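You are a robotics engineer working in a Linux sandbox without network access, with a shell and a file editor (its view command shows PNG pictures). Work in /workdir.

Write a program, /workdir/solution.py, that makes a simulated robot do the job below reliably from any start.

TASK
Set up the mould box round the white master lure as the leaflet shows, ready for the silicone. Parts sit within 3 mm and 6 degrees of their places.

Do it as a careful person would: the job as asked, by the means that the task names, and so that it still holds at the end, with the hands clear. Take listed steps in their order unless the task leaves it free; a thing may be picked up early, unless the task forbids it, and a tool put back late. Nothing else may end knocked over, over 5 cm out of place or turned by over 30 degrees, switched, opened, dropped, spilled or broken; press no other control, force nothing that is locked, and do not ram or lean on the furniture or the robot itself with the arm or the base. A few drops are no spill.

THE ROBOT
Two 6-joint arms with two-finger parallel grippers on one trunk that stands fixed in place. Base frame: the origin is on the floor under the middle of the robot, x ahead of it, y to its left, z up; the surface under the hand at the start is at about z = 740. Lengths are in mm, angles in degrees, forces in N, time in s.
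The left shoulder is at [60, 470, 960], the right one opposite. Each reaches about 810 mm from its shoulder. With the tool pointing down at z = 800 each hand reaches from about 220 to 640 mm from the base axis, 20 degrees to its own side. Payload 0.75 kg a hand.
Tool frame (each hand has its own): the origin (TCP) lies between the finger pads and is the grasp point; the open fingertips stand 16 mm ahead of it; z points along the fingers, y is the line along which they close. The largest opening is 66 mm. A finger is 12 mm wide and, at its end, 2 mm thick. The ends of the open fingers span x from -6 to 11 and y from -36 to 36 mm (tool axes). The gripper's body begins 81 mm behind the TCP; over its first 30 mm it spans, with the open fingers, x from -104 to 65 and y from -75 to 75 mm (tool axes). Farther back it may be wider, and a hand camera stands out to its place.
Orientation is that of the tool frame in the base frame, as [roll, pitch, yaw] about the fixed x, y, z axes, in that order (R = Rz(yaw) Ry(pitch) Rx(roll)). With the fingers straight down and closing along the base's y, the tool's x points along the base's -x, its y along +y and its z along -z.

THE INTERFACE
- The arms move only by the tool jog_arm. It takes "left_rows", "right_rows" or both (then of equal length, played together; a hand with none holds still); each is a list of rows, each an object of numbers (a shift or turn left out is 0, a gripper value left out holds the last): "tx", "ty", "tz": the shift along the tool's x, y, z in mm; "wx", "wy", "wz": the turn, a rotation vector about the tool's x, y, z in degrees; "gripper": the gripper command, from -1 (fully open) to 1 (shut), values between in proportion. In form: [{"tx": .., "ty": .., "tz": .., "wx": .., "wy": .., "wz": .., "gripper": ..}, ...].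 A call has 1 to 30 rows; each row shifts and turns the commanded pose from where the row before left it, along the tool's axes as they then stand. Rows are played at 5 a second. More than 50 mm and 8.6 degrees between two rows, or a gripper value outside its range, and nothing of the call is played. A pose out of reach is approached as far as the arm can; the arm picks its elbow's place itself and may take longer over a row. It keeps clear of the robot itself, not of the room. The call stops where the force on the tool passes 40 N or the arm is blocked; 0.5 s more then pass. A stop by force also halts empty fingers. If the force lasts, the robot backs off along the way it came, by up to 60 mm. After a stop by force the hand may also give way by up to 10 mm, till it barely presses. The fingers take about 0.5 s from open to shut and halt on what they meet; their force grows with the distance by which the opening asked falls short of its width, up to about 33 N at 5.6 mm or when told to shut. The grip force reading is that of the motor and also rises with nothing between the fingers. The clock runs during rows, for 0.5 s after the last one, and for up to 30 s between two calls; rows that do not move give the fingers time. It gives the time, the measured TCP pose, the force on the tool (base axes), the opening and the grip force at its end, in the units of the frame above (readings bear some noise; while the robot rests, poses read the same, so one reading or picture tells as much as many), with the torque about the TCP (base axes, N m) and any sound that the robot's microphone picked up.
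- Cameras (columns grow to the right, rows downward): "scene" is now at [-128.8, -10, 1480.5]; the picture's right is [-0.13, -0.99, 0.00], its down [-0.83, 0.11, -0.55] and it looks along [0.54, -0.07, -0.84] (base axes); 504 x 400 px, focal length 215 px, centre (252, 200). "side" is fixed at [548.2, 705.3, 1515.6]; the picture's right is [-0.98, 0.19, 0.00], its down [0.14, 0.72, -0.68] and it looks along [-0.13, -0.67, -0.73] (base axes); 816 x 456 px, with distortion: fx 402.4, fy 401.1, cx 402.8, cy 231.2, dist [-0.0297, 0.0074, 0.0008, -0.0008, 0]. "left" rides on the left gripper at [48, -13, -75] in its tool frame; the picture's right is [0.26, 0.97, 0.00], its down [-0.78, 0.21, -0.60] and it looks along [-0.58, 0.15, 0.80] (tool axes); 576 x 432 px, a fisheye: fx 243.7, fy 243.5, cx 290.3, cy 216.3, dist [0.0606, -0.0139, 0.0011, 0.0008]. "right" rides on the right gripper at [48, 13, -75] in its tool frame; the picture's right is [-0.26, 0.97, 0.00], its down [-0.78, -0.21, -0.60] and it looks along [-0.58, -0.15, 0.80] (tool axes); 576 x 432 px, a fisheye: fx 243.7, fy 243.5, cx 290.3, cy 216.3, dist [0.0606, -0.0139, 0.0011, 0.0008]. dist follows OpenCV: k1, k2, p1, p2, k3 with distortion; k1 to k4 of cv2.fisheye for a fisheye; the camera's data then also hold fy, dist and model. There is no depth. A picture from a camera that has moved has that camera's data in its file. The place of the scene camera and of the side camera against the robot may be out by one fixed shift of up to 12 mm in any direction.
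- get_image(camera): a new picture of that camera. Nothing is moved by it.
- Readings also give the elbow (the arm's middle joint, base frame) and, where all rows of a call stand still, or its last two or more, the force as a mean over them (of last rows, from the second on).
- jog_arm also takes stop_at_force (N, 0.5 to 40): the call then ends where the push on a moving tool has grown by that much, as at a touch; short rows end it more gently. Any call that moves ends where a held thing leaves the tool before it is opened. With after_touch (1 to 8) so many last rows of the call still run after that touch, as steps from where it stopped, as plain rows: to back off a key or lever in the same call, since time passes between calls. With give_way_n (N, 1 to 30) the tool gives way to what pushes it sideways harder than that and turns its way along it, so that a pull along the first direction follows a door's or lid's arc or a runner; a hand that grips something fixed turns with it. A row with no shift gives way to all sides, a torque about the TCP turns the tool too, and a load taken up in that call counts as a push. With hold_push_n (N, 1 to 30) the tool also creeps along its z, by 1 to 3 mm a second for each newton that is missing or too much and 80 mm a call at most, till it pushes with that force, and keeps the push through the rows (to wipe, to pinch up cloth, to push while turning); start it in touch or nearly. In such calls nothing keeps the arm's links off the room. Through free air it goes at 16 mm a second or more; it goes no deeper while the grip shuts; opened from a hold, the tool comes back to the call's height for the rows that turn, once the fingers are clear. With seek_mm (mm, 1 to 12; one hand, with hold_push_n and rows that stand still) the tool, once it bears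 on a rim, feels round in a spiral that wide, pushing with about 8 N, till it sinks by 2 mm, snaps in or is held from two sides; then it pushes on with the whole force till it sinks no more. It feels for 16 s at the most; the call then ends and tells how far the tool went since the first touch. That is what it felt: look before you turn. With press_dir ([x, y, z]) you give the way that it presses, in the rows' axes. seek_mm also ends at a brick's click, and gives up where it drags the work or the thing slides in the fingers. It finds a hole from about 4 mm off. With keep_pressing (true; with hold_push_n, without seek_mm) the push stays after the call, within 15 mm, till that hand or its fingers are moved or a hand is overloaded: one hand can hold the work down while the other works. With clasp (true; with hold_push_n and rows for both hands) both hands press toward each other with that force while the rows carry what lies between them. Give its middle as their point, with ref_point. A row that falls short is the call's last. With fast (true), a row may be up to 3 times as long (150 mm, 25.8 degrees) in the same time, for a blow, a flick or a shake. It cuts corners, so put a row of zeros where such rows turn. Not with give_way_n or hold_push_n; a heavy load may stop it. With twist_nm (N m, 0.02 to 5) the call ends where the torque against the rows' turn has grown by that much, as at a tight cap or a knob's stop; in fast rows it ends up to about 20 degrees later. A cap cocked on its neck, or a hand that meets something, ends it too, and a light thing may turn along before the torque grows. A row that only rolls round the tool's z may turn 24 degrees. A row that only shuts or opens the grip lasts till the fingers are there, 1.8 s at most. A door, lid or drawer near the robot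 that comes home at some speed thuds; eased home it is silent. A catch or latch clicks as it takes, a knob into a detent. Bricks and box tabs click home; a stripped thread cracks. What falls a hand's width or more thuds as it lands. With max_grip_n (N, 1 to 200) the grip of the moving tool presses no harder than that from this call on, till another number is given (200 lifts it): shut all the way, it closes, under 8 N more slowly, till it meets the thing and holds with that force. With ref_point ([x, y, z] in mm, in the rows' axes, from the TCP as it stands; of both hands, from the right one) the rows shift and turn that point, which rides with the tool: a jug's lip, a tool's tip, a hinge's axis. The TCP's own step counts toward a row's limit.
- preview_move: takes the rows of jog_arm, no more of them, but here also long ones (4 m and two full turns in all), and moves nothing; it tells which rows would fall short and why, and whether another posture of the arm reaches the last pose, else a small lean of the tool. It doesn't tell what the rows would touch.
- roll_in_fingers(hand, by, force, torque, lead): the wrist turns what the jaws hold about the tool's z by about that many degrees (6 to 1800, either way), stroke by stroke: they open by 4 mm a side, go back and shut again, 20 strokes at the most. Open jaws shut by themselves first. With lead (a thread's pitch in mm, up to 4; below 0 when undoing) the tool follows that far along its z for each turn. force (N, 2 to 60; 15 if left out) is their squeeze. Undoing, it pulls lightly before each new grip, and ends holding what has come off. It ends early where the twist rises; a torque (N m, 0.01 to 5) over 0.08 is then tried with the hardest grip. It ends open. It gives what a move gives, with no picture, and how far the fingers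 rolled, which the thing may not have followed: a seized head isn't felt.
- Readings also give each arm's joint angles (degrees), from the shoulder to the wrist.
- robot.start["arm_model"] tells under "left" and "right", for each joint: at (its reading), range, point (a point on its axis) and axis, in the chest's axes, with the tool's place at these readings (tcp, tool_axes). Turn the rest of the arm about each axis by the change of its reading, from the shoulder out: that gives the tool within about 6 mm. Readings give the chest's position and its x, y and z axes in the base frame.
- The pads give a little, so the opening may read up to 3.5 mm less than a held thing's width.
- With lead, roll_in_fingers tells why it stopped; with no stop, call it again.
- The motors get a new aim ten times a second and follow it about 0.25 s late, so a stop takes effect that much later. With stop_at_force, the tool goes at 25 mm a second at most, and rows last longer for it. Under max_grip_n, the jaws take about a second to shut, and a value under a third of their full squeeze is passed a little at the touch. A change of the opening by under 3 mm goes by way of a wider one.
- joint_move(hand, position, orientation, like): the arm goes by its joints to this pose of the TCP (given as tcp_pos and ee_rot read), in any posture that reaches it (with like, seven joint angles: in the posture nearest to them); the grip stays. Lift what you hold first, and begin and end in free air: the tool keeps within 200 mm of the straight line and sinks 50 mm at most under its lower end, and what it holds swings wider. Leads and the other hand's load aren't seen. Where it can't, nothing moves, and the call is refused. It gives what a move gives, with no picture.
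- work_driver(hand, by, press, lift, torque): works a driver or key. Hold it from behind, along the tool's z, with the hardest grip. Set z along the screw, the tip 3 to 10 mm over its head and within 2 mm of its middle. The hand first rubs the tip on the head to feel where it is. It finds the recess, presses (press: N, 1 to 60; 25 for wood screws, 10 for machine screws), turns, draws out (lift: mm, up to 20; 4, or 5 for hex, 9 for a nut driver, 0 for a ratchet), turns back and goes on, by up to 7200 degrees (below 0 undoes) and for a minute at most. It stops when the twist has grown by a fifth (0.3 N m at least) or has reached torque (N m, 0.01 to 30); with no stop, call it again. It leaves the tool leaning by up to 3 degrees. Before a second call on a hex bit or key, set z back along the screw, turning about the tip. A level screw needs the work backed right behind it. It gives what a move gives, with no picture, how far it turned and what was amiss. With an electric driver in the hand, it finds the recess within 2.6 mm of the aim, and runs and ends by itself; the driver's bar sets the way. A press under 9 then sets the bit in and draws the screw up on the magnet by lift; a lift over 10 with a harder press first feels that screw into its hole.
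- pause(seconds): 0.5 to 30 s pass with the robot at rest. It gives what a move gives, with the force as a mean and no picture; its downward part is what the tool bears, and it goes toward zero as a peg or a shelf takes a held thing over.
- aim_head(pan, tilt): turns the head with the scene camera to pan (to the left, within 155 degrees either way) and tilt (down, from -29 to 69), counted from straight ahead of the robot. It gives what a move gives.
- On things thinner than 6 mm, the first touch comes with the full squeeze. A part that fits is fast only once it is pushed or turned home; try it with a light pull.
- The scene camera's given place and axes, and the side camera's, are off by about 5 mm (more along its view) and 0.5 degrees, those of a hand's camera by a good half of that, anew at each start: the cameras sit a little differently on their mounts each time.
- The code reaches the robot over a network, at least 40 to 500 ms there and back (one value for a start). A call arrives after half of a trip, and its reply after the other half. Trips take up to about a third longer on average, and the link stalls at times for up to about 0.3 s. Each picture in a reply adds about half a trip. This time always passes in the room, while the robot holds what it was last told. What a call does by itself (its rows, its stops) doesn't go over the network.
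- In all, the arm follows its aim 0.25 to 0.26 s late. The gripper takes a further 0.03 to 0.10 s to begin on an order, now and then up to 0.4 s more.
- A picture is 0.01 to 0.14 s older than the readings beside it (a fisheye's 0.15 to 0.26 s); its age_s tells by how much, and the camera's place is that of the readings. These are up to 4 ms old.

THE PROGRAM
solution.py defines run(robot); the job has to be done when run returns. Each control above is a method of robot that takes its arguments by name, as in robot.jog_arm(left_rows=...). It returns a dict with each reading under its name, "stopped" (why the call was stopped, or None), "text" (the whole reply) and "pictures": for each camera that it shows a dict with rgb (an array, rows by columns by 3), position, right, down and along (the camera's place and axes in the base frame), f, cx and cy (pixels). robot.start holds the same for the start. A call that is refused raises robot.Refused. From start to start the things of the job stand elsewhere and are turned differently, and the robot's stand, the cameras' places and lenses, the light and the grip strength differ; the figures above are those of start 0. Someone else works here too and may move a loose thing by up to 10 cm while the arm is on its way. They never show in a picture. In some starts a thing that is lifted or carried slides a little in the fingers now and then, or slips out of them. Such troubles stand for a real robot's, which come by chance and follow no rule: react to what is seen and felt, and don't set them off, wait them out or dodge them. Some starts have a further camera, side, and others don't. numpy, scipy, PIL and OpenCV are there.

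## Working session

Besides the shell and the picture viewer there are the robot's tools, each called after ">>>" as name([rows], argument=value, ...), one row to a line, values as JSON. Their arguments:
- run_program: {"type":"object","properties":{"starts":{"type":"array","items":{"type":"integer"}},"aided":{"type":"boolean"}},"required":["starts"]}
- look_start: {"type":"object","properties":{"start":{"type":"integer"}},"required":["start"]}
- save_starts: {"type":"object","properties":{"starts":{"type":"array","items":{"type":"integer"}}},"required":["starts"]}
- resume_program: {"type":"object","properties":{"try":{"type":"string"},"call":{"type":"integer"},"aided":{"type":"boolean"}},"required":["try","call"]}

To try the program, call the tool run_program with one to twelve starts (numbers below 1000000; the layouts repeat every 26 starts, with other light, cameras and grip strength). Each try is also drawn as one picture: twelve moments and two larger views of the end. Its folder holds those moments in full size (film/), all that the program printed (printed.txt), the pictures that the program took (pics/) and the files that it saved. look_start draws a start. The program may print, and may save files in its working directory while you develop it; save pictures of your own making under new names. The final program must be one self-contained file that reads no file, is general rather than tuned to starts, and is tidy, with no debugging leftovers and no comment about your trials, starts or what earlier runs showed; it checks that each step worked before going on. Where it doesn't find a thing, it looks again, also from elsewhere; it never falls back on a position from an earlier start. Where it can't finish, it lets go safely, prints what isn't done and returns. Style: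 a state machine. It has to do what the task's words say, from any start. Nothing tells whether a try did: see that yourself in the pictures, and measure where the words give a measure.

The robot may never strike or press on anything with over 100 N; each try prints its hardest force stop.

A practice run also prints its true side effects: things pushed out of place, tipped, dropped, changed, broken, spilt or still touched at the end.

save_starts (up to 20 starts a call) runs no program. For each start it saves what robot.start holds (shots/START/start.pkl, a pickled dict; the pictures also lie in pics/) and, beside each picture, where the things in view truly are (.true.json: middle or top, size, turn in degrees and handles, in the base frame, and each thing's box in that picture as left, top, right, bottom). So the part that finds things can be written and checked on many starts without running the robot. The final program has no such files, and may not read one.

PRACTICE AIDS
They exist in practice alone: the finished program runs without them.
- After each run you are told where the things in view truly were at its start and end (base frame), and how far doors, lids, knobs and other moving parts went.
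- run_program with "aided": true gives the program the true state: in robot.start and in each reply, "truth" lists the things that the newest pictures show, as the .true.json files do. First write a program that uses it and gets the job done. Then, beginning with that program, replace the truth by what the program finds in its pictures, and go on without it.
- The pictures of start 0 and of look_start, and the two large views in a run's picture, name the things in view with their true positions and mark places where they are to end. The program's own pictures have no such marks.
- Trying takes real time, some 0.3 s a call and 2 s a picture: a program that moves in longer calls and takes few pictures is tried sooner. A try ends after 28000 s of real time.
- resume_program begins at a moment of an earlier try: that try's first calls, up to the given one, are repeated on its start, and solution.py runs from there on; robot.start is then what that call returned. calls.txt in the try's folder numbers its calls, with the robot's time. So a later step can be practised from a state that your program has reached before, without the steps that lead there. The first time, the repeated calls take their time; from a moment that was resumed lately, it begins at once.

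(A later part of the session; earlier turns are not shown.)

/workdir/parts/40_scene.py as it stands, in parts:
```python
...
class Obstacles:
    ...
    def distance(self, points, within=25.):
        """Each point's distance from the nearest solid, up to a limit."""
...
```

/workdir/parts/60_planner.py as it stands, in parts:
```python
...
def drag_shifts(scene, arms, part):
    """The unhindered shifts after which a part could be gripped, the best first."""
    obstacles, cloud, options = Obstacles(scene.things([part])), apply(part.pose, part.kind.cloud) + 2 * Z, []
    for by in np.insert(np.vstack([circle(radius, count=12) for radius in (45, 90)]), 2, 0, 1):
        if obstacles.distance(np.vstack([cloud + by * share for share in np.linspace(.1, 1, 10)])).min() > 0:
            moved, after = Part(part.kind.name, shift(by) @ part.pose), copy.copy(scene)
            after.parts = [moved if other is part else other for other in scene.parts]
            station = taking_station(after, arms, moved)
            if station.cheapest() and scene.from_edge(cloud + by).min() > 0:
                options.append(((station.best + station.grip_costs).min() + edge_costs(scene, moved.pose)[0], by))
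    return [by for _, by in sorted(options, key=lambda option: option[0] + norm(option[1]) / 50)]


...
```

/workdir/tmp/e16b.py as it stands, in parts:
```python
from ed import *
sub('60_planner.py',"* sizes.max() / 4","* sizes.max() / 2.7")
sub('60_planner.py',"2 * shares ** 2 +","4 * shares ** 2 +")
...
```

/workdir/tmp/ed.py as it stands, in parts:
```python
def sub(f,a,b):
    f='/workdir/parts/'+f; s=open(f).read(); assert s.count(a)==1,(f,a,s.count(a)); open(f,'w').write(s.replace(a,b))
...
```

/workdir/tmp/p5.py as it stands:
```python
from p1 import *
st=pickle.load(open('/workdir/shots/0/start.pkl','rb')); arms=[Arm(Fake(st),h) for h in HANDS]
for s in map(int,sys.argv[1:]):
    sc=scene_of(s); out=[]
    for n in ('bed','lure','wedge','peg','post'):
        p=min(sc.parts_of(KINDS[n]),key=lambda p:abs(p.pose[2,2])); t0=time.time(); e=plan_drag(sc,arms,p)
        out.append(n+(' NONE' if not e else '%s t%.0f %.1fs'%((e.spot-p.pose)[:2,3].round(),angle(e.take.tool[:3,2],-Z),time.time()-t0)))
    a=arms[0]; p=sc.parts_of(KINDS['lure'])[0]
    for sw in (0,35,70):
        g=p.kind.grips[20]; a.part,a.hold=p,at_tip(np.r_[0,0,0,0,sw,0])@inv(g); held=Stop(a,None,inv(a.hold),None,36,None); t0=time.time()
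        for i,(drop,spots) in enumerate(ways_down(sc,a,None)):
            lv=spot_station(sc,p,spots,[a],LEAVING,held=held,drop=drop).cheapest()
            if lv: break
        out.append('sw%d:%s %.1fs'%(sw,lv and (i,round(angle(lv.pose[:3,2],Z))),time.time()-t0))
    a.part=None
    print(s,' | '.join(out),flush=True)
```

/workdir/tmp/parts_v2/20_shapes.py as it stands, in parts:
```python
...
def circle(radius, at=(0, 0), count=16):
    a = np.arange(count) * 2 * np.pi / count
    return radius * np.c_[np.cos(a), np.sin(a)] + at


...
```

```bash
cd /workdir/tmp && cat > e16c.py <<'E'
from ed import *
sub('60_planner.py',"""    for by in np.insert(np.vstack([circle(radius, count=12) for radius in (45, 90)]), 2, 0, 1):
""","""    least = min(obstacles.distance(cloud).min(), 0) - .5
    for by in np.insert(np.vstack([circle(radius, count=12) for radius in (45, 90)]), 2, 0, 1):
""")
sub('60_planner.py',"np.linspace(.1, 1, 10)])).min() > 0:","np.linspace(.1, 1, 10)])).min() > least:")
E
python3 e16c.py; timeout 200 python3 p5.py 3 5; cd ..; ./build.sh "limit=520, skip=('peg','long wall','short wall'), drag={130:('bed','wedge'),131:('lure','wedge','post'),132:('lure','wedge','post'),133:('wedge','post'),135:('bed','lure','post')}, tilt={133:8,134:9}"
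```

```text
3 bed[45.  0.] t2 0.4s | lure[ 0. 45.] t4 0.7s | wedge[-45.   0.] t1 0.6s | peg[45.  0.] t6 0.6s | post[  0. -45.] t9 1.0s | sw0:(0, 0) 1.6s | sw35:(0, 0) 1.6s | sw70:(0, 0) 1.9s
5 bed[ 22. -39.] t2 0.4s | lure[-45.   0.] t2 0.4s | wedge[  0. -45.] t0 0.6s | peg[-22.  39.] t1 0.4s | post[-45.   0.] t4 0.6s | sw0:(0, 0) 1.6s | sw35:(0, 0) 1.4s | sw70:(0, 0) 1.6s
2684 solution.py
```

>>> run_program(starts=[226,130,131,132,133,134,135], aided=true)

```text
start 226: the program ran to its end; ended at 521 s after 269 calls; force stops 0; side effects: none; picture: runs/028_start226/film.png
truly, at the start (base frame, mm): mould plate middle [530.0, -31.0, 751.0], turned -105.0 degrees; parting bed middle [358.0, 302.0, 757.0], turned -89.0 degrees; master lure middle [339.0, 31.0, 749.0], turned -83.0 degrees; sprue wedge middle [692.0, 257.0, 750.0], turned -127.0 degrees; brass key peg middle [617.0, 331.0, 750.0], turned -152.0 degrees; brass key peg middle [276.0, 298.0, 744.0], turned -90.0 degrees; brass key peg middle [420.0, 302.0, 759.0], turned -54.0 degrees; brass key peg middle [465.0, 381.0, 759.0], turned -158.0 degrees; grooved corner post middle [527.0, -226.0, 771.0], turned -82.0 degrees; grooved corner post middle [413.0, -509.0, 771.0], turned -179.0 degrees; grooved corner post middle [322.0, -500.0, 771.0], turned 80.0 degrees; grooved corner post middle [653.0, -383.0, 750.0], turned 106.0 degrees; long mould wall middle [568.0, -363.0, 777.0], turned -90.0 degrees; long mould wall middle [503.0, -363.0, 777.0], turned -90.0 degrees; short mould wall middle [438.0, -308.0, 777.0], turned -90.0 degrees; short mould wall middle [438.0, -418.0, 777.0], turned -90.0 degrees
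truly, at the end (base frame, mm): mould plate middle [537.0, -27.0, 751.0], turned -104.0 degrees; parting bed middle [537.0, -27.0, 768.0], turned -105.0 degrees; master lure middle [542.0, -18.0, 777.0], turned -105.0 degrees; sprue wedge middle [515.0, -108.0, 780.0], turned -104.0 degrees; brass key peg middle [617.0, 331.0, 750.0], turned -152.0 degrees; brass key peg middle [276.0, 298.0, 744.0], turned -90.0 degrees; brass key peg middle [420.0, 302.0, 759.0], turned -54.0 degrees; brass key peg middle [465.0, 381.0, 759.0], turned -158.0 degrees; grooved corner post middle [527.0, -226.0, 771.0], turned -82.0 degrees; grooved corner post middle [413.0, -509.0, 771.0], turned -179.0 degrees; grooved corner post middle [531.0, 80.0, 782.0], turned -104.0 degrees; grooved corner post middle [367.0, -102.0, 750.0], turned 93.0 degrees; long mould wall middle [568.0, -363.0, 777.0], turned -90.0 degrees; long mould wall middle [503.0, -363.0, 777.0], turned -90.0 degrees; short mould wall middle [438.0, -308.0, 777.0], turned -90.0 degrees; short mould wall middle [438.0, -418.0, 777.0], turned -90.0 degrees
CHECK: the bed does not sit in its place
placed 4 clock 520.6 real 769 cpu 120 pics 75 MB 365

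start 130: the program ran to its end; ended at 521 s after 268 calls; force stops 0; side effects: mould sprue is still touched; picture: runs/028_start130/film.png
truly, at the start (base frame, mm): mould plate middle [434.0, -88.0, 751.0], turned 149.0 degrees; parting bed middle [428.0, 194.0, 757.0], turned -38.0 degrees; master lure middle [657.0, 262.0, 749.0], turned -94.0 degrees; sprue wedge middle [520.0, 436.0, 750.0], turned -47.0 degrees; brass key peg middle [624.0, 387.0, 750.0], turned 13.0 degrees; brass key peg middle [286.0, 145.0, 750.0], turned -148.0 degrees; brass key peg middle [427.0, 386.0, 759.0], turned -154.0 degrees; brass key peg middle [612.0, -20.0, 750.0], turned 73.0 degrees; grooved corner post middle [275.0, -436.0, 771.0], turned -168.0 degrees; grooved corner post middle [651.0, -303.0, 750.0], turned -153.0 degrees; grooved corner post middle [329.0, -302.0, 780.0], turned -87.0 degrees; grooved corner post middle [659.0, -342.0, 771.0], turned 110.0 degrees; long mould wall middle [579.0, -389.0, 777.0], turned -83.0 degrees; long mould wall middle [515.0, -397.0, 777.0], turned -83.0 degrees; short mould wall middle [443.0, -351.0, 777.0], turned -83.0 degrees; short mould wall middle [457.0, -460.0, 777.0], turned -83.0 degrees
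truly, at the end (base frame, mm): mould plate middle [435.0, -91.0, 751.0], turned 150.0 degrees; parting bed middle [434.0, -91.0, 768.0], turned -30.0 degrees; master lure middle [428.0, -84.0, 777.0], turned -30.0 degrees; sprue wedge middle [502.0, -140.0, 798.0], turned -30.0 degrees; brass key peg middle [624.0, 387.0, 750.0], turned 13.0 degrees; brass key peg middle [286.0, 145.0, 750.0], turned -148.0 degrees; brass key peg middle [427.0, 386.0, 759.0], turned -154.0 degrees; brass key peg middle [612.0, -20.0, 750.0], turned 73.0 degrees; grooved corner post middle [275.0, -436.0, 771.0], turned -168.0 degrees; grooved corner post middle [651.0, -303.0, 750.0], turned -153.0 degrees; grooved corner post middle [329.0, -302.0, 780.0], turned -87.0 degrees; grooved corner post middle [659.0, -342.0, 771.0], turned 110.0 degrees; long mould wall middle [579.0, -389.0, 777.0], turned -83.0 degrees; long mould wall middle [515.0, -397.0, 777.0], turned -83.0 degrees; short mould wall middle [443.0, -351.0, 777.0], turned -83.0 degrees; short mould wall middle [457.0, -460.0, 777.0], turned -83.0 degrees
GRASP: the lure was not gripped
GRASP: the lure was not gripped
placed 2 clock 520.6 real 743 cpu 122 pics 75 MB 368

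start 131: the program ran to its end; ended at 525 s after 252 calls; force stops 0; side effects: none; picture: runs/028_start131/film.png
truly, at the start (base frame, mm): mould plate middle [462.0, -120.0, 751.0], turned 92.0 degrees; parting bed middle [401.0, 276.0, 757.0], turned -100.0 degrees; master lure middle [718.0, 251.0, 749.0], turned 121.0 degrees; sprue wedge middle [449.0, 51.0, 750.0], turned -168.0 degrees; brass key peg middle [628.0, 366.0, 750.0], turned 6.0 degrees; brass key peg middle [530.0, 133.0, 759.0], turned 0.0 degrees; brass key peg middle [368.0, 354.0, 759.0], turned -96.0 degrees; brass key peg middle [457.0, 298.0, 759.0], turned -75.0 degrees; grooved corner post middle [459.0, -323.0, 780.0], turned -26.0 degrees; grooved corner post middle [386.0, -252.0, 753.0], turned 180.0 degrees; grooved corner post middle [633.0, -216.0, 771.0], turned -31.0 degrees; grooved corner post middle [498.0, -565.0, 750.0], turned 178.0 degrees; long mould wall middle [618.0, -413.0, 777.0], turned -90.0 degrees; long mould wall middle [553.0, -413.0, 777.0], turned -90.0 degrees; short mould wall middle [488.0, -358.0, 777.0], turned -90.0 degrees; short mould wall middle [488.0, -468.0, 777.0], turned -90.0 degrees
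truly, at the end (base frame, mm): mould plate middle [462.0, -120.0, 751.0], turned 92.0 degrees; parting bed middle [462.0, -121.0, 768.0], turned -88.0 degrees; master lure middle [464.0, -112.0, 777.0], turned -88.0 degrees; sprue wedge middle [466.0, -204.0, 780.0], turned -88.0 degrees; brass key peg middle [628.0, 366.0, 750.0], turned 6.0 degrees; brass key peg middle [530.0, 133.0, 759.0], turned 0.0 degrees; brass key peg middle [368.0, 353.0, 759.0], turned -91.0 degrees; brass key peg middle [457.0, 298.0, 759.0], turned -75.0 degrees; grooved corner post middle [459.0, -323.0, 780.0], turned -26.0 degrees; grooved corner post middle [394.0, -255.0, 750.0], turned -9.0 degrees; grooved corner post middle [633.0, -216.0, 771.0], turned -31.0 degrees; grooved corner post middle [491.0, -16.0, 782.0], turned 93.0 degrees; long mould wall middle [618.0, -413.0, 777.0], turned -90.0 degrees; long mould wall middle [553.0, -413.0, 777.0], turned -90.0 degrees; short mould wall middle [488.0, -358.0, 777.0], turned -90.0 degrees; short mould wall middle [488.0, -468.0, 777.0], turned -90.0 degrees
GRASP: the post was not gripped
placed 4 clock 524.5 real 770 cpu 139 pics 70 MB 368

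start 132: the program ran to its end; ended at 521 s after 258 calls; force stops 0; side effects: mould post3 is still touched; mould post3 does not stay where it was left; picture: runs/028_start132/film.png
truly, at the start (base frame, mm): mould plate middle [412.0, -71.0, 751.0], turned 124.0 degrees; parting bed middle [368.0, 267.0, 757.0], turned -90.0 degrees; master lure middle [687.0, 402.0, 749.0], turned -29.0 degrees; sprue wedge middle [289.0, 254.0, 750.0], turned -118.0 degrees; brass key peg middle [518.0, 100.0, 750.0], turned -151.0 degrees; brass key peg middle [611.0, 255.0, 750.0], turned -169.0 degrees; brass key peg middle [490.0, 175.0, 759.0], turned -31.0 degrees; brass key peg middle [607.0, 160.0, 750.0], turned -13.0 degrees; grooved corner post middle [578.0, -191.0, 771.0], turned 84.0 degrees; grooved corner post middle [610.0, -154.0, 771.0], turned -176.0 degrees; grooved corner post middle [659.0, -424.0, 750.0], turned 81.0 degrees; grooved corner post middle [467.0, -534.0, 750.0], turned 0.0 degrees; long mould wall middle [589.0, -364.0, 777.0], turned -92.0 degrees; long mould wall middle [524.0, -362.0, 777.0], turned -92.0 degrees; short mould wall middle [461.0, -305.0, 777.0], turned -92.0 degrees; short mould wall middle [458.0, -415.0, 777.0], turned -92.0 degrees
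truly, at the end (base frame, mm): mould plate middle [412.0, -71.0, 751.0], turned 124.0 degrees; parting bed middle [412.0, -72.0, 768.0], turned 124.0 degrees; master lure middle [417.0, -81.0, 777.0], turned 125.0 degrees; sprue wedge middle [365.0, -3.0, 780.0], turned 126.0 degrees; brass key peg middle [518.0, 100.0, 750.0], turned -151.0 degrees; brass key peg middle [611.0, 255.0, 750.0], turned -169.0 degrees; brass key peg middle [490.0, 175.0, 759.0], turned -31.0 degrees; brass key peg middle [607.0, 160.0, 750.0], turned -13.0 degrees; grooved corner post middle [578.0, -191.0, 771.0], turned 84.0 degrees; grooved corner post middle [610.0, -154.0, 771.0], turned -176.0 degrees; grooved corner post middle [381.0, 32.0, 782.0], turned -56.0 degrees; grooved corner post middle [444.0, -174.0, 803.0], turned 35.0 degrees; long mould wall middle [589.0, -364.0, 777.0], turned -92.0 degrees; long mould wall middle [524.0, -362.0, 777.0], turned -92.0 degrees; short mould wall middle [461.0, -305.0, 777.0], turned -92.0 degrees; short mould wall middle [458.0, -415.0, 777.0], turned -92.0 degrees
placed 4 clock 520.9 real 789 cpu 142 pics 72 MB 370

start 133: the program ran to its end; ended at 522 s after 216 calls; force stops 0; side effects: mould sprue is still touched; picture: runs/028_start133/film.png
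truly, at the start (base frame, mm): mould plate middle [483.0, -45.0, 751.0], turned 71.0 degrees; parting bed middle [464.0, 432.0, 755.0], turned -152.0 degrees; master lure middle [631.0, 392.0, 749.0], turned 72.0 degrees; sprue wedge middle [529.0, 187.0, 759.0], turned 2.0 degrees; brass key peg middle [324.0, 112.0, 750.0], turned -67.0 degrees; brass key peg middle [265.0, 139.0, 750.0], turned 140.0 degrees; brass key peg middle [315.0, 377.0, 759.0], turned 106.0 degrees; brass key peg middle [643.0, 238.0, 750.0], turned -102.0 degrees; grooved corner post middle [642.0, -354.0, 750.0], turned 88.0 degrees; grooved corner post middle [335.0, -70.0, 771.0], turned 155.0 degrees; grooved corner post middle [431.0, -211.0, 750.0], turned -10.0 degrees; grooved corner post middle [281.0, -210.0, 771.0], turned 151.0 degrees; long mould wall middle [580.0, -367.0, 777.0], turned -91.0 degrees; long mould wall middle [515.0, -366.0, 777.0], turned -91.0 degrees; short mould wall middle [451.0, -310.0, 777.0], turned -91.0 degrees; short mould wall middle [449.0, -420.0, 777.0], turned -91.0 degrees
truly, at the end (base frame, mm): mould plate middle [484.0, -45.0, 751.0], turned 72.0 degrees; parting bed middle [484.0, -45.0, 768.0], turned 72.0 degrees; master lure middle [480.0, -55.0, 777.0], turned 71.0 degrees; sprue wedge middle [511.0, 32.0, 791.0], turned 72.0 degrees; brass key peg middle [324.0, 112.0, 750.0], turned -67.0 degrees; brass key peg middle [265.0, 139.0, 750.0], turned 140.0 degrees; brass key peg middle [306.0, 380.0, 744.0], turned 84.0 degrees; brass key peg middle [643.0, 238.0, 750.0], turned -102.0 degrees; grooved corner post middle [642.0, -354.0, 750.0], turned 88.0 degrees; grooved corner post middle [335.0, -70.0, 771.0], turned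 155.0 degrees; grooved corner post middle [431.0, -211.0, 750.0], turned -10.0 degrees; grooved corner post middle [281.0, -210.0, 771.0], turned 151.0 degrees; long mould wall middle [580.0, -367.0, 777.0], turned -91.0 degrees; long mould wall middle [515.0, -366.0, 777.0], turned -91.0 degrees; short mould wall middle [451.0, -310.0, 777.0], turned -91.0 degrees; short mould wall middle [449.0, -420.0, 777.0], turned -91.0 degrees
placed 2 clock 522.0 real 765 cpu 155 pics 66 MB 367

start 134: the program ran to its end; ended at 520 s after 276 calls; force stops 0; side effects: none; picture: runs/028_start134/film.png
truly, at the start (base frame, mm): mould plate middle [496.0, -111.0, 751.0], turned -90.0 degrees; parting bed middle [405.0, 159.0, 757.0], turned 108.0 degrees; master lure middle [511.0, 365.0, 752.0], turned -42.0 degrees; sprue wedge middle [730.0, 339.0, 750.0], turned 156.0 degrees; grooved corner post middle [614.0, -210.0, 771.0], turned 88.0 degrees; grooved corner post middle [352.0, -142.0, 771.0], turned 118.0 degrees; grooved corner post middle [420.0, -241.0, 750.0], turned 11.0 degrees; grooved corner post middle [594.0, -491.0, 780.0], turned -71.0 degrees; long mould wall middle [624.0, -393.0, 777.0], turned -86.0 degrees; long mould wall middle [559.0, -398.0, 777.0], turned -86.0 degrees; short mould wall middle [490.0, -348.0, 777.0], turned -86.0 degrees; short mould wall middle [499.0, -458.0, 777.0], turned -86.0 degrees; wall board middle [509.0, -402.0, 751.0], turned -86.0 degrees; master board middle [495.0, 219.0, 748.0], turned -86.0 degrees
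truly, at the end (base frame, mm): mould plate middle [496.0, -111.0, 751.0], turned -90.0 degrees; parting bed middle [496.0, -112.0, 768.0], turned 90.0 degrees; master lure middle [496.0, -121.0, 777.0], turned 90.0 degrees; sprue wedge middle [496.0, -27.0, 780.0], turned 90.0 degrees; brass key peg middle [648.0, 39.0, 750.0], turned 174.0 degrees; brass key peg middle [611.0, -119.0, 750.0], turned 101.0 degrees; grooved corner post middle [464.0, -8.0, 782.0], turned 179.0 degrees; grooved corner post middle [352.0, -142.0, 771.0], turned 118.0 degrees; grooved corner post middle [528.0, -9.0, 782.0], turned 90.0 degrees; grooved corner post middle [594.0, -491.0, 780.0], turned -71.0 degrees; long mould wall middle [624.0, -393.0, 777.0], turned -86.0 degrees; long mould wall middle [559.0, -398.0, 777.0], turned -86.0 degrees; short mould wall middle [490.0, -348.0, 777.0], turned -86.0 degrees; short mould wall middle [499.0, -458.0, 777.0], turned -86.0 degrees; wall board middle [509.0, -402.0, 751.0], turned -86.0 degrees; master board middle [495.0, 219.0, 748.0], turned -86.0 degrees
placed 5 clock 520.2 real 849 cpu 147 pics 77 MB 373

start 135: the program ran to its end; ended at 524 s after 227 calls; force stops 0; side effects: mould post2 is still touched; mould post2 does not stay where it was left; picture: runs/028_start135/film.png
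truly, at the start (base frame, mm): mould plate middle [346.0, -80.0, 751.0], turned -95.0 degrees; parting bed middle [366.0, 312.0, 757.0], turned 82.0 degrees; master lure middle [513.0, 129.0, 753.0], turned 113.0 degrees; sprue wedge middle [459.0, -92.0, 750.0], turned 119.0 degrees; brass key peg middle [574.0, 309.0, 759.0], turned 148.0 degrees; brass key peg middle [574.0, 358.0, 759.0], turned -169.0 degrees; brass key peg middle [610.0, 95.0, 750.0], turned 105.0 degrees; brass key peg middle [610.0, 143.0, 750.0], turned 157.0 degrees; grooved corner post middle [428.0, -520.0, 771.0], turned -174.0 degrees; grooved corner post middle [515.0, -124.0, 771.0], turned 73.0 degrees; grooved corner post middle [625.0, -196.0, 771.0], turned -68.0 degrees; grooved corner post middle [496.0, -449.0, 780.0], turned -53.0 degrees; long mould wall middle [597.0, -361.0, 777.0], turned -90.0 degrees; long mould wall middle [532.0, -360.0, 777.0], turned -90.0 degrees; short mould wall middle [467.0, -305.0, 777.0], turned -90.0 degrees; short mould wall middle [467.0, -415.0, 777.0], turned -90.0 degrees
truly, at the end (base frame, mm): mould plate middle [346.0, -80.0, 751.0], turned -95.0 degrees; parting bed middle [346.0, -80.0, 768.0], turned -95.0 degrees; master lure middle [350.0, -72.0, 777.0], turned -96.0 degrees; sprue wedge middle [339.0, -163.0, 780.0], turned -95.0 degrees; brass key peg middle [574.0, 309.0, 759.0], turned 148.0 degrees; brass key peg middle [574.0, 358.0, 759.0], turned -169.0 degrees; brass key peg middle [610.0, 95.0, 750.0], turned 105.0 degrees; brass key peg middle [610.0, 143.0, 750.0], turned 157.0 degrees; grooved corner post middle [369.0, -185.0, 782.0], turned -5.0 degrees; grooved corner post middle [515.0, -124.0, 771.0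], turned 73.0 degrees; grooved corner post middle [386.0, 18.0, 825.0], turned -5.0 degrees; grooved corner post middle [496.0, -449.0, 780.0], turned -53.0 degrees; long mould wall middle [597.0, -361.0, 777.0], turned -90.0 degrees; long mould wall middle [532.0, -360.0, 777.0], turned -90.0 degrees; short mould wall middle [467.0, -305.0, 777.0], turned -90.0 degrees; short mould wall middle [467.0, -415.0, 777.0], turned -90.0 degrees
The wedge is not where it was.
placed 4 clock 523.6 real 749 cpu 127 pics 66 MB 366
```

```bash
cd /workdir/runs && for s in 226 130 131 132 133 134 135; do echo "=== $s"; grep -v "hover\|sink\|tuck\|wigg\|  obs\|sounded\|judge\|^.\{12\}   [a-z]* \[\|board\|leaflet\|room\|robot" 028_start$s/log.txt | cut -c1-170 | grep -A7 "FORCED\|DRAG\|SETBACK\|SET_DOWN" | head -70; done | head -230
```

```text
=== 226
 142.0 c51 CARRY SET_DOWN l tilt-5 o66[ 0  0 -2] [407.4  43.0 748.0] 
 142.0 c52     look p21 hold [ 0.6  0.1 -1.1 -0.8 -0.2 -0.4] 0.94/264 0.94,0.94, o57.7
 150.3 c57 SET_DOWN CHECK p21
 150.3 c58 CHECK bed CHOOSE p22 0.97/309 TRUE [0.3 0.8 0.3] t0
 150.3 c58 CHOOSE bed [408.0  42.0 748.0] -> [0.0 0.0] r tilt20 o66[ 0  0 -1]   cpu 70
 161.5 c61 APPROACH GRASP p23 1.00/264 [407.8  41.8 748.0] [408.0, 43.0, 748.0]
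 171.6 c69 GRASP p25 hold [-1.3  0.0 -0.3  0.4 -0.2 -0.2] 0.97/270 0.97,0.97, o57.7 F 25.8
 198.0 c87 CHECK SETBACK the bed does not sit in its place p29
 201.1 c89 RECOVER CHOOSE p29
 220.7 c95 INSPECT CHOOSE p31
 220.7 c95 CHOOSE bed [533.3 -26.2 769.3] -> [0.0 0.0] r tilt-20 o66[ 0  0 -1]   cpu 75
 231.8 c98 APPROACH GRASP p32 0.97/353 [532.5 -28.6 769.9] [533.0, -28.0, 770.0]
 241.6 c106 GRASP p34 hold [ 0.1  0.1 -1.1 -0.1  0.2  0.2] 0.95/279 0.95,0.95, o57.7 F 25.4
 261.6 c121 CHECK bed CHOOSE p37 0.98/371 TRUE [ 0.1 -0.0  0.0] t0
 261.6 c121 CHOOSE lure [339.4  28.6 749.4] -> [-9.5  2.0] r tilt-25 o52[-12   0  -4]   cpu 79
--
 344.2 c168 CARRY SET_DOWN l tilt25 o38[0 0 0] [413.3 -79.8 749.5] 
 344.2 c169     look p51 hold [ 0.4 -0.0  0.3  0.1  0.7 -0.1] 0.68/82 0.88,0.90, o26.9
 352.9 c174 SET_DOWN CHECK p51
 352.9 c175 CHECK wedge CHOOSE p52 0.81/90 TRUE [-0.6  0.6  0.7] t0
 352.9 c175 CHOOSE wedge [412.8 -80.4 749.5] -> [83.9  0.0] r tilt5 o33[2 0 0]   cpu 92
 365.6 c179 APPROACH GRASP p53 0.87/97 [413.1 -79.6 749.3] [412.0, -79.0, 750.0]
 375.2 c187 GRASP p55 hold [ 0.6 -0.0  1.1 -0.1  1.4 -0.2] 0.78/103 0.75,0.76, o15.4 F 25.5
 411.6 c213 CHECK wedge CHOOSE p62 0.73/89 TRUE [-1.4  0.3  0.5] t0
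 411.6 c213 CHOOSE post [ 654.9 -383.5  749.6] -> [103.0 -32.0] r tilt5 o36[ 0  0 13] SPOT [ 366.5 -104.9  749.9]  cpu 104
 421.7 c215 APPROACH GRASP p63 0.72/154 [ 653.8 -383.3  749.6] [653.0, -383.0, 750.0]
--
 437.5 c225 CARRY SET_DOWN r tilt5 o30[ 0  0 13] [ 366.5 -104.9  749.9] 
 437.5 c226     look p66 hold [ 0.0 -0.1 -0.3 -0.1  0.4  0.3] 0.69/157 0.67,0.67, o19.0
 445.4 c231 SET_DOWN CHECK p66
 445.4 c232 CHECK post CHOOSE p67 0.27/80 TRUE [-0.1 -0.4  0.0] t90
 445.4 c232 CHOOSE post [ 324.0 -502.2  770.9] -> [103.0  32.0] r tilt-45 o36[ 0  0 13]   cpu 113
 459.0 c235 APPROACH GRASP p68 0.78/164 [ 324.2 -501.0  770.8] [322.0, -500.0, 771.0]
 471.8 c245 GRASP p70 hold [ 0.4  0.0  0.4  0.1 -0.4 -0.6] 0.72/148 0.70,0.70, o19.0 F 26.0
 498.7 c260 CHECK post CHOOSE p74 0.80/171 TRUE [-0.1 -0.7 -0.2] t0
 498.7 c260 CHOOSE post [ 367.4 -102.5  750.2] -> [103.0 -32.0] l tilt55 o36[ 0  0 13]   cpu 117
 512.0 c264 APPROACH GRASP p75 0.64/182 [367.8 -98.5 752.4] [367.0, -102.0, 750.0]
=== 130
  86.8 c40 FORCED DRAG bed [ 22.5 -39.0   0.0]
  86.8 c40 CHOOSE bed [428.7 193.9 756.7] -> None l tilt0 o29[3 0 8] SPOT [451.2 155.0 756.7]  cpu 65
 121.4 c42 APPROACH DRAG p18 0.94/322 [428.3 193.6 757.1] [428.0, 194.0, 757.0]
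 132.9 c48 DRAG CHECK p18
 132.9 c49 CHECK bed CHOOSE p19 0.92/348 TRUE [ 1.6 -0.4 -0.0] t0
 132.9 c49 CHOOSE bed [452.3 156.0 757.3] -> [0.0 0.0] l tilt20 o66[-35   0  -1]   cpu 66
 137.0 c51 APPROACH GRASP p20 0.92/382 [451.9 155.7 756.9] [452.0, 156.0, 757.0]
 146.4 c59 GRASP p22 hold [-1.6  0.0 -1.5 -0.1 -0.3  0.2] 0.94/401 0.94,0.94, o57.8 F 33.2
 168.5 c75 CHECK bed CHOOSE p25 0.92/357 TRUE [-0.8  0.1  0.0] t0
 168.5 c75 CHOOSE lure [660.0 262.4 748.6] -> [-9.5  2.0] l tilt17 SKEW[ -8.9  -0.3 -28.6] o64[-25   0  -4]   cpu 72
 176.1 c77 APPROACH GRASP p26 0.94/126 [657.6 262.5 748.2] [657.0, 262.0, 749.0]
 187.6 c86 GRASP SETBACK the lure was not gripped p27
 192.3 c89 RECOVER CHOOSE p27
 204.6 c94 INSPECT CHOOSE p29
 224.2 c102 SEARCH CHOOSE p32
 224.2 c102 CHOOSE lure [696.0 268.8 748.8] -> [-9.5  2.0] l tilt-24 SKEW[  6.1   0.9 -13.7] o50[-50  -2  -4]   cpu 83
 242.3 c105 APPROACH GRASP p33 1.00/158 [694.1 269.5 748.7] [695.0, 269.0, 749.0]
 253.4 c114 GRASP SETBACK the lure was not gripped p34
 258.5 c117 RECOVER CHOOSE p34
 277.4 c124 INSPECT CHOOSE p36
 297.0 c131 SEARCH CHOOSE p39
 297.0 c131 CHOOSE lure [716.6 271.5 749.7] -> [-9.5  2.0] l tilt20 o46[-50  -2  -4]   cpu 90
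 305.4 c133 APPROACH GRASP p40 0.95/160 [715.1 270.4 747.6] [716.0, 271.0, 749.0]
 315.7 c142 GRASP p42 hold [-0.8 -0.3 -1.8 -0.8 -0.1 -0.7] 0.84/124 0.84,0.83, o29.3 F 33.1
 322.7 c143 CARRY SET_DOWN l tilt20 o40[-50  -1  -6] [522.3  -9.5 748.1] 
 322.7 c144     look p43 hold [-0.4  0.7 -1.7  0.6  0.3 -0.5] 0.72/124 0.77,0.38, o29.3
 330.5 c149 SET_DOWN CHECK p43
 330.5 c150 CHECK lure CHOOSE p44 0.93/156 TRUE [-1.2  0.4  1.1] t2
 330.5 c150 CHOOSE lure [523.3 -10.8 748.2] -> [-9.5  2.0] l tilt20 o53[-25   0  -4]   cpu 94
 335.6 c153 APPROACH GRASP p45 0.88/160 [522.4  -9.7 748.9] [521.0, -10.0, 749.0]
 346.0 c162 GRASP p47 hold [-1.8  0.1 -2.7 -0.1  0.5 -0.7] 0.80/128 0.80,0.80, o33.8 F 33.1
 350.1 c163 CARRY SET_DOWN l tilt21 o47[-26   0  -7] [518.8 -14.8 748.1] 
 350.1 c164     look p48 hold [-2.1  0.4 -1.9  0.4  0.1 -0.6] 0.79/128 0.84,0.84, o33.8
 358.2 c169 SET_DOWN CHECK p48
 358.2 c170 CHECK lure CHOOSE p49 0.96/159 TRUE [-0.1 -0.7  0.2] t2
 358.2 c170 CHOOSE lure [519.3 -15.7 749.0] -> [-9.5  2.0] l tilt20 o53[-25   0  -4]   cpu 98
 362.4 c173 APPROACH GRASP p50 0.85/158 [519.2 -15.8 748.5] [518.0, -16.0, 749.0]
 373.4 c182 GRASP p52 hold [-0.1  0.2 -3.0  0.3  0.9  0.1] 0.84/128 0.84,0.81, o34.1 F 32.7
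 378.2 c183 CARRY SET_DOWN l tilt21 o47[-24   0  -7] [573.4  78.9 748.1] 
 378.2 c184     look p53 hold [-0.0  0.2 -2.7  0.1  0.2  0.1] 0.81/127 0.83,0.84, o34.1
 386.2 c189 SET_DOWN CHECK p53
 386.2 c190 CHECK lure CHOOSE p54 0.98/159 TRUE [ 0.4 -0.8  0.5] t2
 386.2 c190 CHOOSE lure [574.7  78.4 748.7] -> [-9.5  2.0] l tilt22 o42[-12   0  -4]   cpu 105
 393.1 c193 APPROACH GRASP p55 0.86/158 [574.6  78.3 749.1] [574.0, 78.0, 749.0]
 403.8 c202 GRASP p57 hold [1.2 0.0 0.8 0.4 0.7 0.1] 0.84/132 0.84,0.82, o34.4 F 32.6
 436.7 c221 CHECK lure CHOOSE p63 1.00/76 TRUE [ 0.5  0.6 -0.1] t2
 436.7 c221 FORCED DRAG wedge [-39.0 -22.5   0.0]
 436.7 c221 CHOOSE wedge [519.5 436.7 749.9] -> None l tilt-3 o8[0 0 7] SPOT [480.5 414.2 749.9]  cpu 110
 446.6 c225 APPROACH DRAG p64 0.79/105 [520.1 436.2 748.5] [520.0, 436.0, 750.0]
 448.9 c226     drag [523.3 436.1 803.5] [33.9 87.8] [33.1 88.4] F [-2.2, -0.4, 2.9]
 451.9 c228     drag [523.8 436.4 759.0] [39.2 88.1] [39.6 88.8] F [0.9, -1.2, 17.0]
 455.4 c229     drag [487.4 416.4 759.7] [33.8 98.7] [32.4 99.3] F [10.5, -0.2, 3.9]
 459.0 c231     drag [486.8 417.3 804.3] [28.5 97.7] [25.9 97.6] F [5.7, -1.4, -3.8]
 459.0 c231 DRAG CHECK p64
 459.0 c232 CHECK wedge CHOOSE p65 0.69/108 TRUE [ 0.5 -0.1  1.1] t0
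 459.0 c232 CHOOSE wedge [484.6 416.7 749.1] -> [83.9  0.0] l tilt-0 o33[2 0 0] SPOT [359.7  52.2 749.5]  cpu 114
 464.0 c234 APPROACH GRASP p66 0.71/105 [484.5 416.8 749.0] [484.0, 417.0, 750.0]
 474.3 c243 GRASP p68 hold [-0.5  0.4  1.0  0.2 -0.1  0.0] 0.82/92 0.83,0.84, o16.5 F 32.9
 480.1 c244 CARRY SET_DOWN l tilt-0 o27[1 0 1] [359.7  52.2 749.5] 
 480.1 c245     look p69 hold [-0.6  0.5  1.2  0.3 -0.0  0.1] 0.75/91 0.79,0.83, o16.5
 487.6 c250 SET_DOWN CHECK p69
 487.6 c251 CHECK wedge CHOOSE p70 0.65/107 TRUE [0.5 0.4 1.0] t0
 487.6 c251 CHOOSE wedge [358.7  51.1 749.2] -> [83.9  0.0] r tilt10 o33[2 0 0]   cpu 116
 499.9 c255 APPROACH GRASP p71 0.41/80 [358.8  49.8 749.4] [358.0, 52.0, 750.0]
 512.2 c263 GRASP p73 hold [-1.4 -0.3  1.5 -0.8  0.6  0.7] 0.75/92 0.73,0.75, o15.7 F 33.2
 520.6 c268 TIME UP
=== 131
 166.5 c72 FORCED DRAG lure [-45.0   0.0   0.0]
 166.5 c72 CHOOSE lure [721.6 242.2 749.4] -> None l tilt-30 o15[10  0 11] SPOT [676.6 242.2 749.4]  cpu 73
 171.4 c74 APPROACH DRAG p25 0.99/156 [720.9 244.0 749.1] [718.0, 251.0, 749.0]
 183.3 c80 DRAG CHECK p25
 183.3 c81 CHECK lure CHOOSE p26 0.99/156 TRUE [-0.7 -1.8  0.2] t2
 183.3 c81 CHOOSE lure [685.7 240.1 749.0] -> [-9.5  2.0] l tilt-33 o52[-12   0  -4] SPOT [386.7  70.2 748.1]  cpu 76
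 189.5 c83 APPROACH GRASP p27 0.99/156 [685.1 240.2 750.2] [683.0, 246.0, 749.0]
 199.8 c92 GRASP p29 hold [-1.1  0.1 -0.4  0.0 -0.3  0.2] 0.89/138 0.90,0.91, o34.8 F 32.8
 204.8 c93 CARRY SET_DOWN l tilt-30 o46[-13   0  -4] [386.7  70.2 748.1] 
 204.8 c94     look p30 hold [-1.4 -0.2 -0.6  0.1 -0.5  0.1] 0.77/139 0.76,0.78, o34.8
 212.4 c99 SET_DOWN CHECK p30
 212.4 c100 CHECK lure CHOOSE p31 0.99/156 TRUE [ 0.5 -2.9  0.0] t2
 212.4 c100 CHOOSE lure [386.4  69.2 749.2] -> [-9.5  2.0] r tilt10 o53[-25   0  -4]   cpu 79
 224.7 c104 APPROACH GRASP p32 0.98/158 [385.2  70.0 749.0] [385.0, 74.0, 749.0]
 235.1 c113 GRASP p34 hold [ 0.1  0.3 -1.9 -0.0  0.2  0.5] 0.89/131 0.90,0.89, o34.2 F 33.2
 264.1 c130 CHECK lure CHOOSE p40 1.00/90 TRUE [ 0.0 -1.4 -0.1] t2
 264.1 c130 FORCED DRAG wedge [-39.0  22.5   0.0]
 264.1 c130 CHOOSE wedge [448.8  45.4 749.5] -> None l tilt2 o8[0 0 7] SPOT [409.8  67.9 749.5]  cpu 86
 276.1 c134 APPROACH DRAG p41 0.41/76 [451.1  47.4 749.4] [449.0, 51.0, 750.0]
 281.0 c135     drag [446.2  45.4 797.9] [56.0 46.7] [55.4 46.2] F [-7.1, 8.9, 1.0]
 283.4 c137     drag [453.8  45.3 757.9] [59.2 48.2] [59.3 48.0] F [-1.8, 1.9, 7.5]
 286.8 c138     drag [413.0  64.1 759.5] [48.8 68.7] [46.3 68.3] F [10.9, -11.3, -3.2]
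 290.2 c140     drag [415.8  61.8 812.8] [43.8 67.3] [41.0 66.7] F [0.1, 0.4, -5.5]
 290.2 c140 DRAG CHECK p41
 290.2 c141 CHECK wedge CHOOSE p42 0.35/89 TRUE [-0.2 -7.4  0.7] t0
 290.2 c141 CHOOSE wedge [428.0  66.0 749.5] -> [83.9  0.0] r tilt-24 o33[2 0 0]   cpu 93
 306.7 c146 APPROACH GRASP p43 0.46/71 [428.9  59.7 749.8] [429.0, 64.0, 750.0]
 318.4 c154 GRASP p45 hold [-2.6  0.1  1.6 -1.4 -1.3  0.6] 0.89/95 0.89,0.78, o16.2 F 33.1
 361.6 c181 CHECK wedge CHOOSE p52 0.75/110 TRUE [0.8 1.0 0.5] t0
 361.6 c181 FORCED DRAG post [-45.0   0.0   0.0]
 361.6 c181 CHOOSE post [ 493.8 -572.1  750.0] -> None r tilt-1 o10[-5  0  0] SPOT [ 448.8 -572.1  750.0]  cpu 102
 368.4 c183 APPROACH DRAG p53 0.72/137 [ 493.0 -571.3  749.2] [498.0, -565.0, 750.0]
 370.7 c184     drag [ 495.1 -572.8  800.3] [31.1 94.0] [30.6 94.1] F [-1.1, -0.2, 2.7]
 373.5 c186     drag [ 495.5 -573.1  760.5] [36.0 94.2] [37.4 94.2] F [-2.8, 0.4, 23.7]
 377.1 c187     drag [ 458.4 -573.7  761.2] [ 30.2 105.3] [ 29.6 105.8] F [11.2, -1.4, 7.4]
 380.5 c189     drag [ 457.0 -574.3  806.8] [ 24.3 104.5] [ 22.5 103.6] F [0.0, 1.4, -4.6]
 380.5 c189 DRAG CHECK p53
 380.5 c190 CHECK post CHOOSE p54 0.80/175 TRUE [ 3.7  0.1 -0.4] t90
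 380.5 c190 CHOOSE post [ 457.2 -572.5  750.6] -> [103.0 -32.0] r tilt25 o36[ 0  0 19]   cpu 104
 385.0 c192 APPROACH GRASP p55 0.69/140 [ 457.0 -572.5  750.7] [462.0, -567.0, 750.0]
 395.1 c201 GRASP p57 hold [ 0.4  0.0 -0.9  0.7  0.3 -0.6] 0.70/133 0.70,0.70, o18.8 F 33.6
 427.0 c221 CHECK post CHOOSE p62 0.82/137 TRUE [-0.5  0.3 -0.2] t180
 427.0 c221 CHOOSE post [ 384.8 -259.0  749.7] -> [-103.0   32.0] r tilt30 o36[ 0  0 13]   cpu 108
 434.5 c224 APPROACH CHOOSE p63 0.19/118 [ 383.9 -257.7  754.7] [386.0, -252.0, 753.0]
--
 468.1 c234 GRASP SETBACK the post was not gripped p65
 473.4 c237 RECOVER CHOOSE p65
 493.0 c243 INSPECT CHOOSE p67
 512.4 c251 SEARCH CHOOSE p70
 512.4 c251 CHOOSE post [ 391.9 -259.2  749.6] -> [-103.0   32.0] r tilt45 o36[ 0  0 13]   cpu 139
 524.5 c252 TIME UP
=== 132
 159.1 c65 FORCED DRAG lure [-45.0   0.0   0.0]
 159.1 c65 CHOOSE lure [695.2 400.6 748.5] -> None l tilt16 o15[-5  0 11] SPOT [650.2 400.6 748.5]  cpu 70
 165.0 c67 APPROACH DRAG p24 0.93/157 [689.6 400.5 749.2] [687.0, 402.0, 749.0]
 176.4 c73 DRAG CHECK p24
 176.4 c74 CHECK lure CHOOSE p25 0.97/157 TRUE [-0.8  0.2  0.4] t2
 176.4 c74 CHOOSE lure [657.4 401.0 748.9] -> [-9.5  2.0] l tilt16 o53[-25   0  -4] SPOT [ 326.0 -126.3  748.1]  cpu 74
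 182.3 c76 APPROACH GRASP p26 0.94/158 [656.9 400.6 748.6] [655.0, 403.0, 749.0]
 192.5 c85 GRASP p28 hold [ 0.0  0.1 -1.3  0.0 -0.0 -0.2] 0.87/135 0.87,0.87, o34.3 F 28.0
 198.7 c86 CARRY SET_DOWN l tilt15 o47[-25   0  -5] [ 326.0 -126.3  748.1] 
 198.7 c87     look p29 hold [-0.1  0.5 -1.7  0.2  0.1 -0.1] 0.91/133 0.91,0.90, o34.3
 206.8 c92 SET_DOWN CHECK p29
 206.8 c93 CHECK lure CHOOSE p30 0.99/158 TRUE [-0.2  0.4  0.9] t2
 206.8 c93 CHOOSE lure [ 326.8 -127.3  748.3] -> [-9.5  2.0] r tilt-1 o53[-25   0  -4]   cpu 76
 219.7 c97 APPROACH GRASP p31 0.98/157 [ 326.8 -126.4  748.5] [325.0, -125.0, 749.0]
 229.1 c105 GRASP p33 hold [-1.1  0.2 -1.2  0.3 -0.2  0.2] 0.84/136 0.83,0.83, o34.3 F 28.1
 263.8 c126 CHECK lure CHOOSE p39 1.00/84 TRUE [ 1.6  0.1 -0.1] t2
 263.8 c126 FORCED DRAG wedge [  0.0 -45.0   0.0]
 263.8 c126 CHOOSE wedge [292.7 253.3 749.7] -> None l tilt-7 o8[0 0 8] SPOT [292.7 208.3 749.7]  cpu 82
 274.2 c130 APPROACH DRAG p40 0.24/87 [291.4 251.6 749.6] [289.0, 254.0, 750.0]
 279.1 c131     drag [298.2 254.0 802.2] [ 16.6 119.7] [ 16.3 119.5] F [0.8, -0.5, 1.5]
 281.5 c133     drag [295.4 249.8 759.4] [ 22.8 121.1] [ 24.2 121.0] F [-1.9, 3.2, 27.5]
 284.9 c134     drag [299.3 215.2 760.7] [ 26.3 114.0] [ 27.9 112.8] F [-6.8, 19.3, 26.6]
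 288.3 c136     drag [299.3 213.2 805.8] [ 20.2 112.7] [ 18.0 112.1] F [-0.5, -1.3, -5.5]
 288.3 c136 DRAG CHECK p40
 288.3 c137 CHECK wedge CHOOSE p41 0.57/60 TRUE [-11.2   2.5   0.0] t0
 288.3 c137 CHOOSE wedge [307.8 215.7 750.2] -> [83.9  0.0] l tilt-1 o33[2 0 0]   cpu 89
 297.3 c139 APPROACH CHOOSE p42 0.35/96 [297.7 218.8 749.5] [295.0, 220.0, 750.0]
 297.3 c139 CHOOSE wedge [297.7 218.8 749.5] -> [83.9  0.0] l tilt15 o33[2 0 0]   cpu 93
 304.2 c141 APPROACH GRASP p43 0.74/97 [298.1 218.7 749.4] [295.0, 220.0, 750.0]
 316.0 c151 GRASP p45 hold [ 1.1  0.1  1.4 -0.1  0.5 -0.6] 0.72/99 0.74,0.79, o15.3 F 28.1
 360.9 c177 CHECK wedge CHOOSE p52 0.47/91 TRUE [ 0.2 -1.5  0.5] t0
 360.9 c177 FORCED DRAG post [  0.0 -45.0   0.0]
 360.9 c177 CHOOSE post [ 657.5 -435.2  750.4] -> None r tilt9 o10[-6  0  2] SPOT [ 657.5 -480.2  750.4]  cpu 105
 369.3 c179 APPROACH DRAG p53 0.22/163 [ 658.0 -429.1  749.5] [659.0, -424.0, 750.0]
 376.7 c180     drag [ 653.5 -436.1  795.4] [53.6 52.3] [52.8 52.1] F [3.9, 0.0, 1.9]
 379.2 c182     drag [ 661.7 -428.3  761.6] [57.2 52.0] [57.9 51.5] F [-16.4, -1.5, 10.8]
 382.6 c183     drag [ 661.1 -480.6  762.5] [56.6 53.2] [54.7 53.1] F [7.1, 0.4, -0.9]
 386.0 c185     drag [ 661.7 -480.0  809.2] [52.4 52.1] [49.6 51.1] F [6.9, -0.9, -4.1]
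 386.0 c185 DRAG CHECK p53
 386.0 c186 CHECK post CHOOSE p54 0.17/123 TRUE [ 2.2  2.5 -0.1] t90
 386.0 c186 CHOOSE post [ 467.0 -537.0  750.4] -> [-103.0   32.0] r tilt-0 o36[ 0  0 13] SPOT [ 363.6 -192.8  749.9]  cpu 120
 400.4 c188 APPROACH GRASP p55 0.76/122 [ 465.9 -538.1  750.6] [467.0, -534.0, 750.0]
 410.7 c197 GRASP p57 hold [-0.4 -0.3  0.5  0.2 -2.7  0.8] 0.85/106 0.75,0.78, o18.9 F 27.5
 417.6 c198 CARRY SET_DOWN r tilt-3 o30[-1  0 13] [ 363.6 -192.8  749.9] 
 417.6 c199     look p58 hold [-1.1 -0.2  1.0  0.4 -0.2  0.3] 0.70/116 0.72,0.73, o18.9
 424.6 c204 SET_DOWN CHECK p58
 424.6 c205 CHECK post CHOOSE p59 0.69/122 TRUE [-0.5  0.3  0.1] t90
 424.6 c205 CHOOSE post [ 661.4 -470.3  750.4] -> [103.0 -32.0] r tilt29 o36[ 0  0 13]   cpu 123
 431.7 c208 APPROACH GRASP p60 0.17/208 [ 661.4 -469.6  750.0] [662.0, -466.0, 750.0]
 447.0 c217 GRASP p62 hold [-0.9 -0.0  0.3  0.5 -0.4  0.5] 0.69/141 0.70,0.70, o19.0 F 28.0
 477.1 c236 CHECK post CHOOSE p67 0.74/160 TRUE [-0.0 -0.3 -0.2] t180
 477.1 c236 CHOOSE post [ 364.2 -192.2  750.2] -> [-103.0   32.0] r tilt45 o36[ 0  0 13]   cpu 133
 487.8 c240 APPROACH GRASP p68 0.18/97 [ 363.6 -192.3  749.9] [362.0, -190.0, 750.0]
=== 133
 239.3 c75 CARRY SET_DOWN l tilt-0 o66[ 1  0 -2] [370.5  55.3 748.0] 
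 239.3 c76     look p29 hold [-0.8  0.1 -1.1 -0.0 -0.1 -0.0] 0.88/265 0.88,0.88, o57.7
 248.6 c81 SET_DOWN CHECK p29
 248.6 c82 CHECK bed CHOOSE p30 0.93/291 TRUE [-0.8 -0.4 -0.2] t0
 248.6 c82 CHOOSE bed [371.8  54.0 748.5] -> [0.0 0.0] r tilt10 o66[ 0  0 -1]   cpu 99
 260.0 c85 APPROACH GRASP p31 0.84/288 [371.3  54.3 747.6] [365.0, 57.0, 748.0]
 270.6 c93 GRASP p33 hold [-1.8  0.0 -2.0  0.1 -0.3 -0.2] 0.86/273 0.87,0.87, o57.7 F 33.0
 289.6 c106 CHECK bed CHOOSE p36 0.83/271 TRUE [0.9 0.6 0.0] t0
 289.6 c106 CHOOSE lure [639.1 388.6 752.5] -> None l tilt11 SKEW[ 2.3 -1.8 14.7] o57[-25   0  -4]   cpu 105
 301.7 c109 APPROACH GRASP p37 0.98/158 [638.5 389.3 749.9] [631.0, 392.0, 749.0]
--
 337.4 c121 CARRY SET_DOWN l tilt-13 o47[-24   1  -3] [443.6 290.4 776.7] 
 337.4 c122     look p40 hold [-7.6  0.7  3.2  0.2  0.6 -1.5] 0.42/132 0.98,0.96,0.96,0.96,0.38,0.21, SLID o32.9
 346.9 c127 SET_DOWN CHECK p40
 346.9 c128 CHECK lure CHOOSE p41 0.06/100 TRUE [-2.1 -0.3  0.7] t2
 346.9 c128 CHOOSE lure [442.1 295.9 757.6] -> [-9.5  2.0] l tilt1 o53[-25   0  -4] SPOT [369.6  14.0 748.1]  cpu 130
 359.2 c131 APPROACH GRASP p42 0.97/157 [442.2 295.9 758.5] [434.0, 299.0, 758.0]
 370.9 c140 GRASP p44 hold [ 0.4  0.1 -0.5 -0.1  0.1  0.1] 0.97/140 0.97,0.97, o34.5 F 33.2
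```

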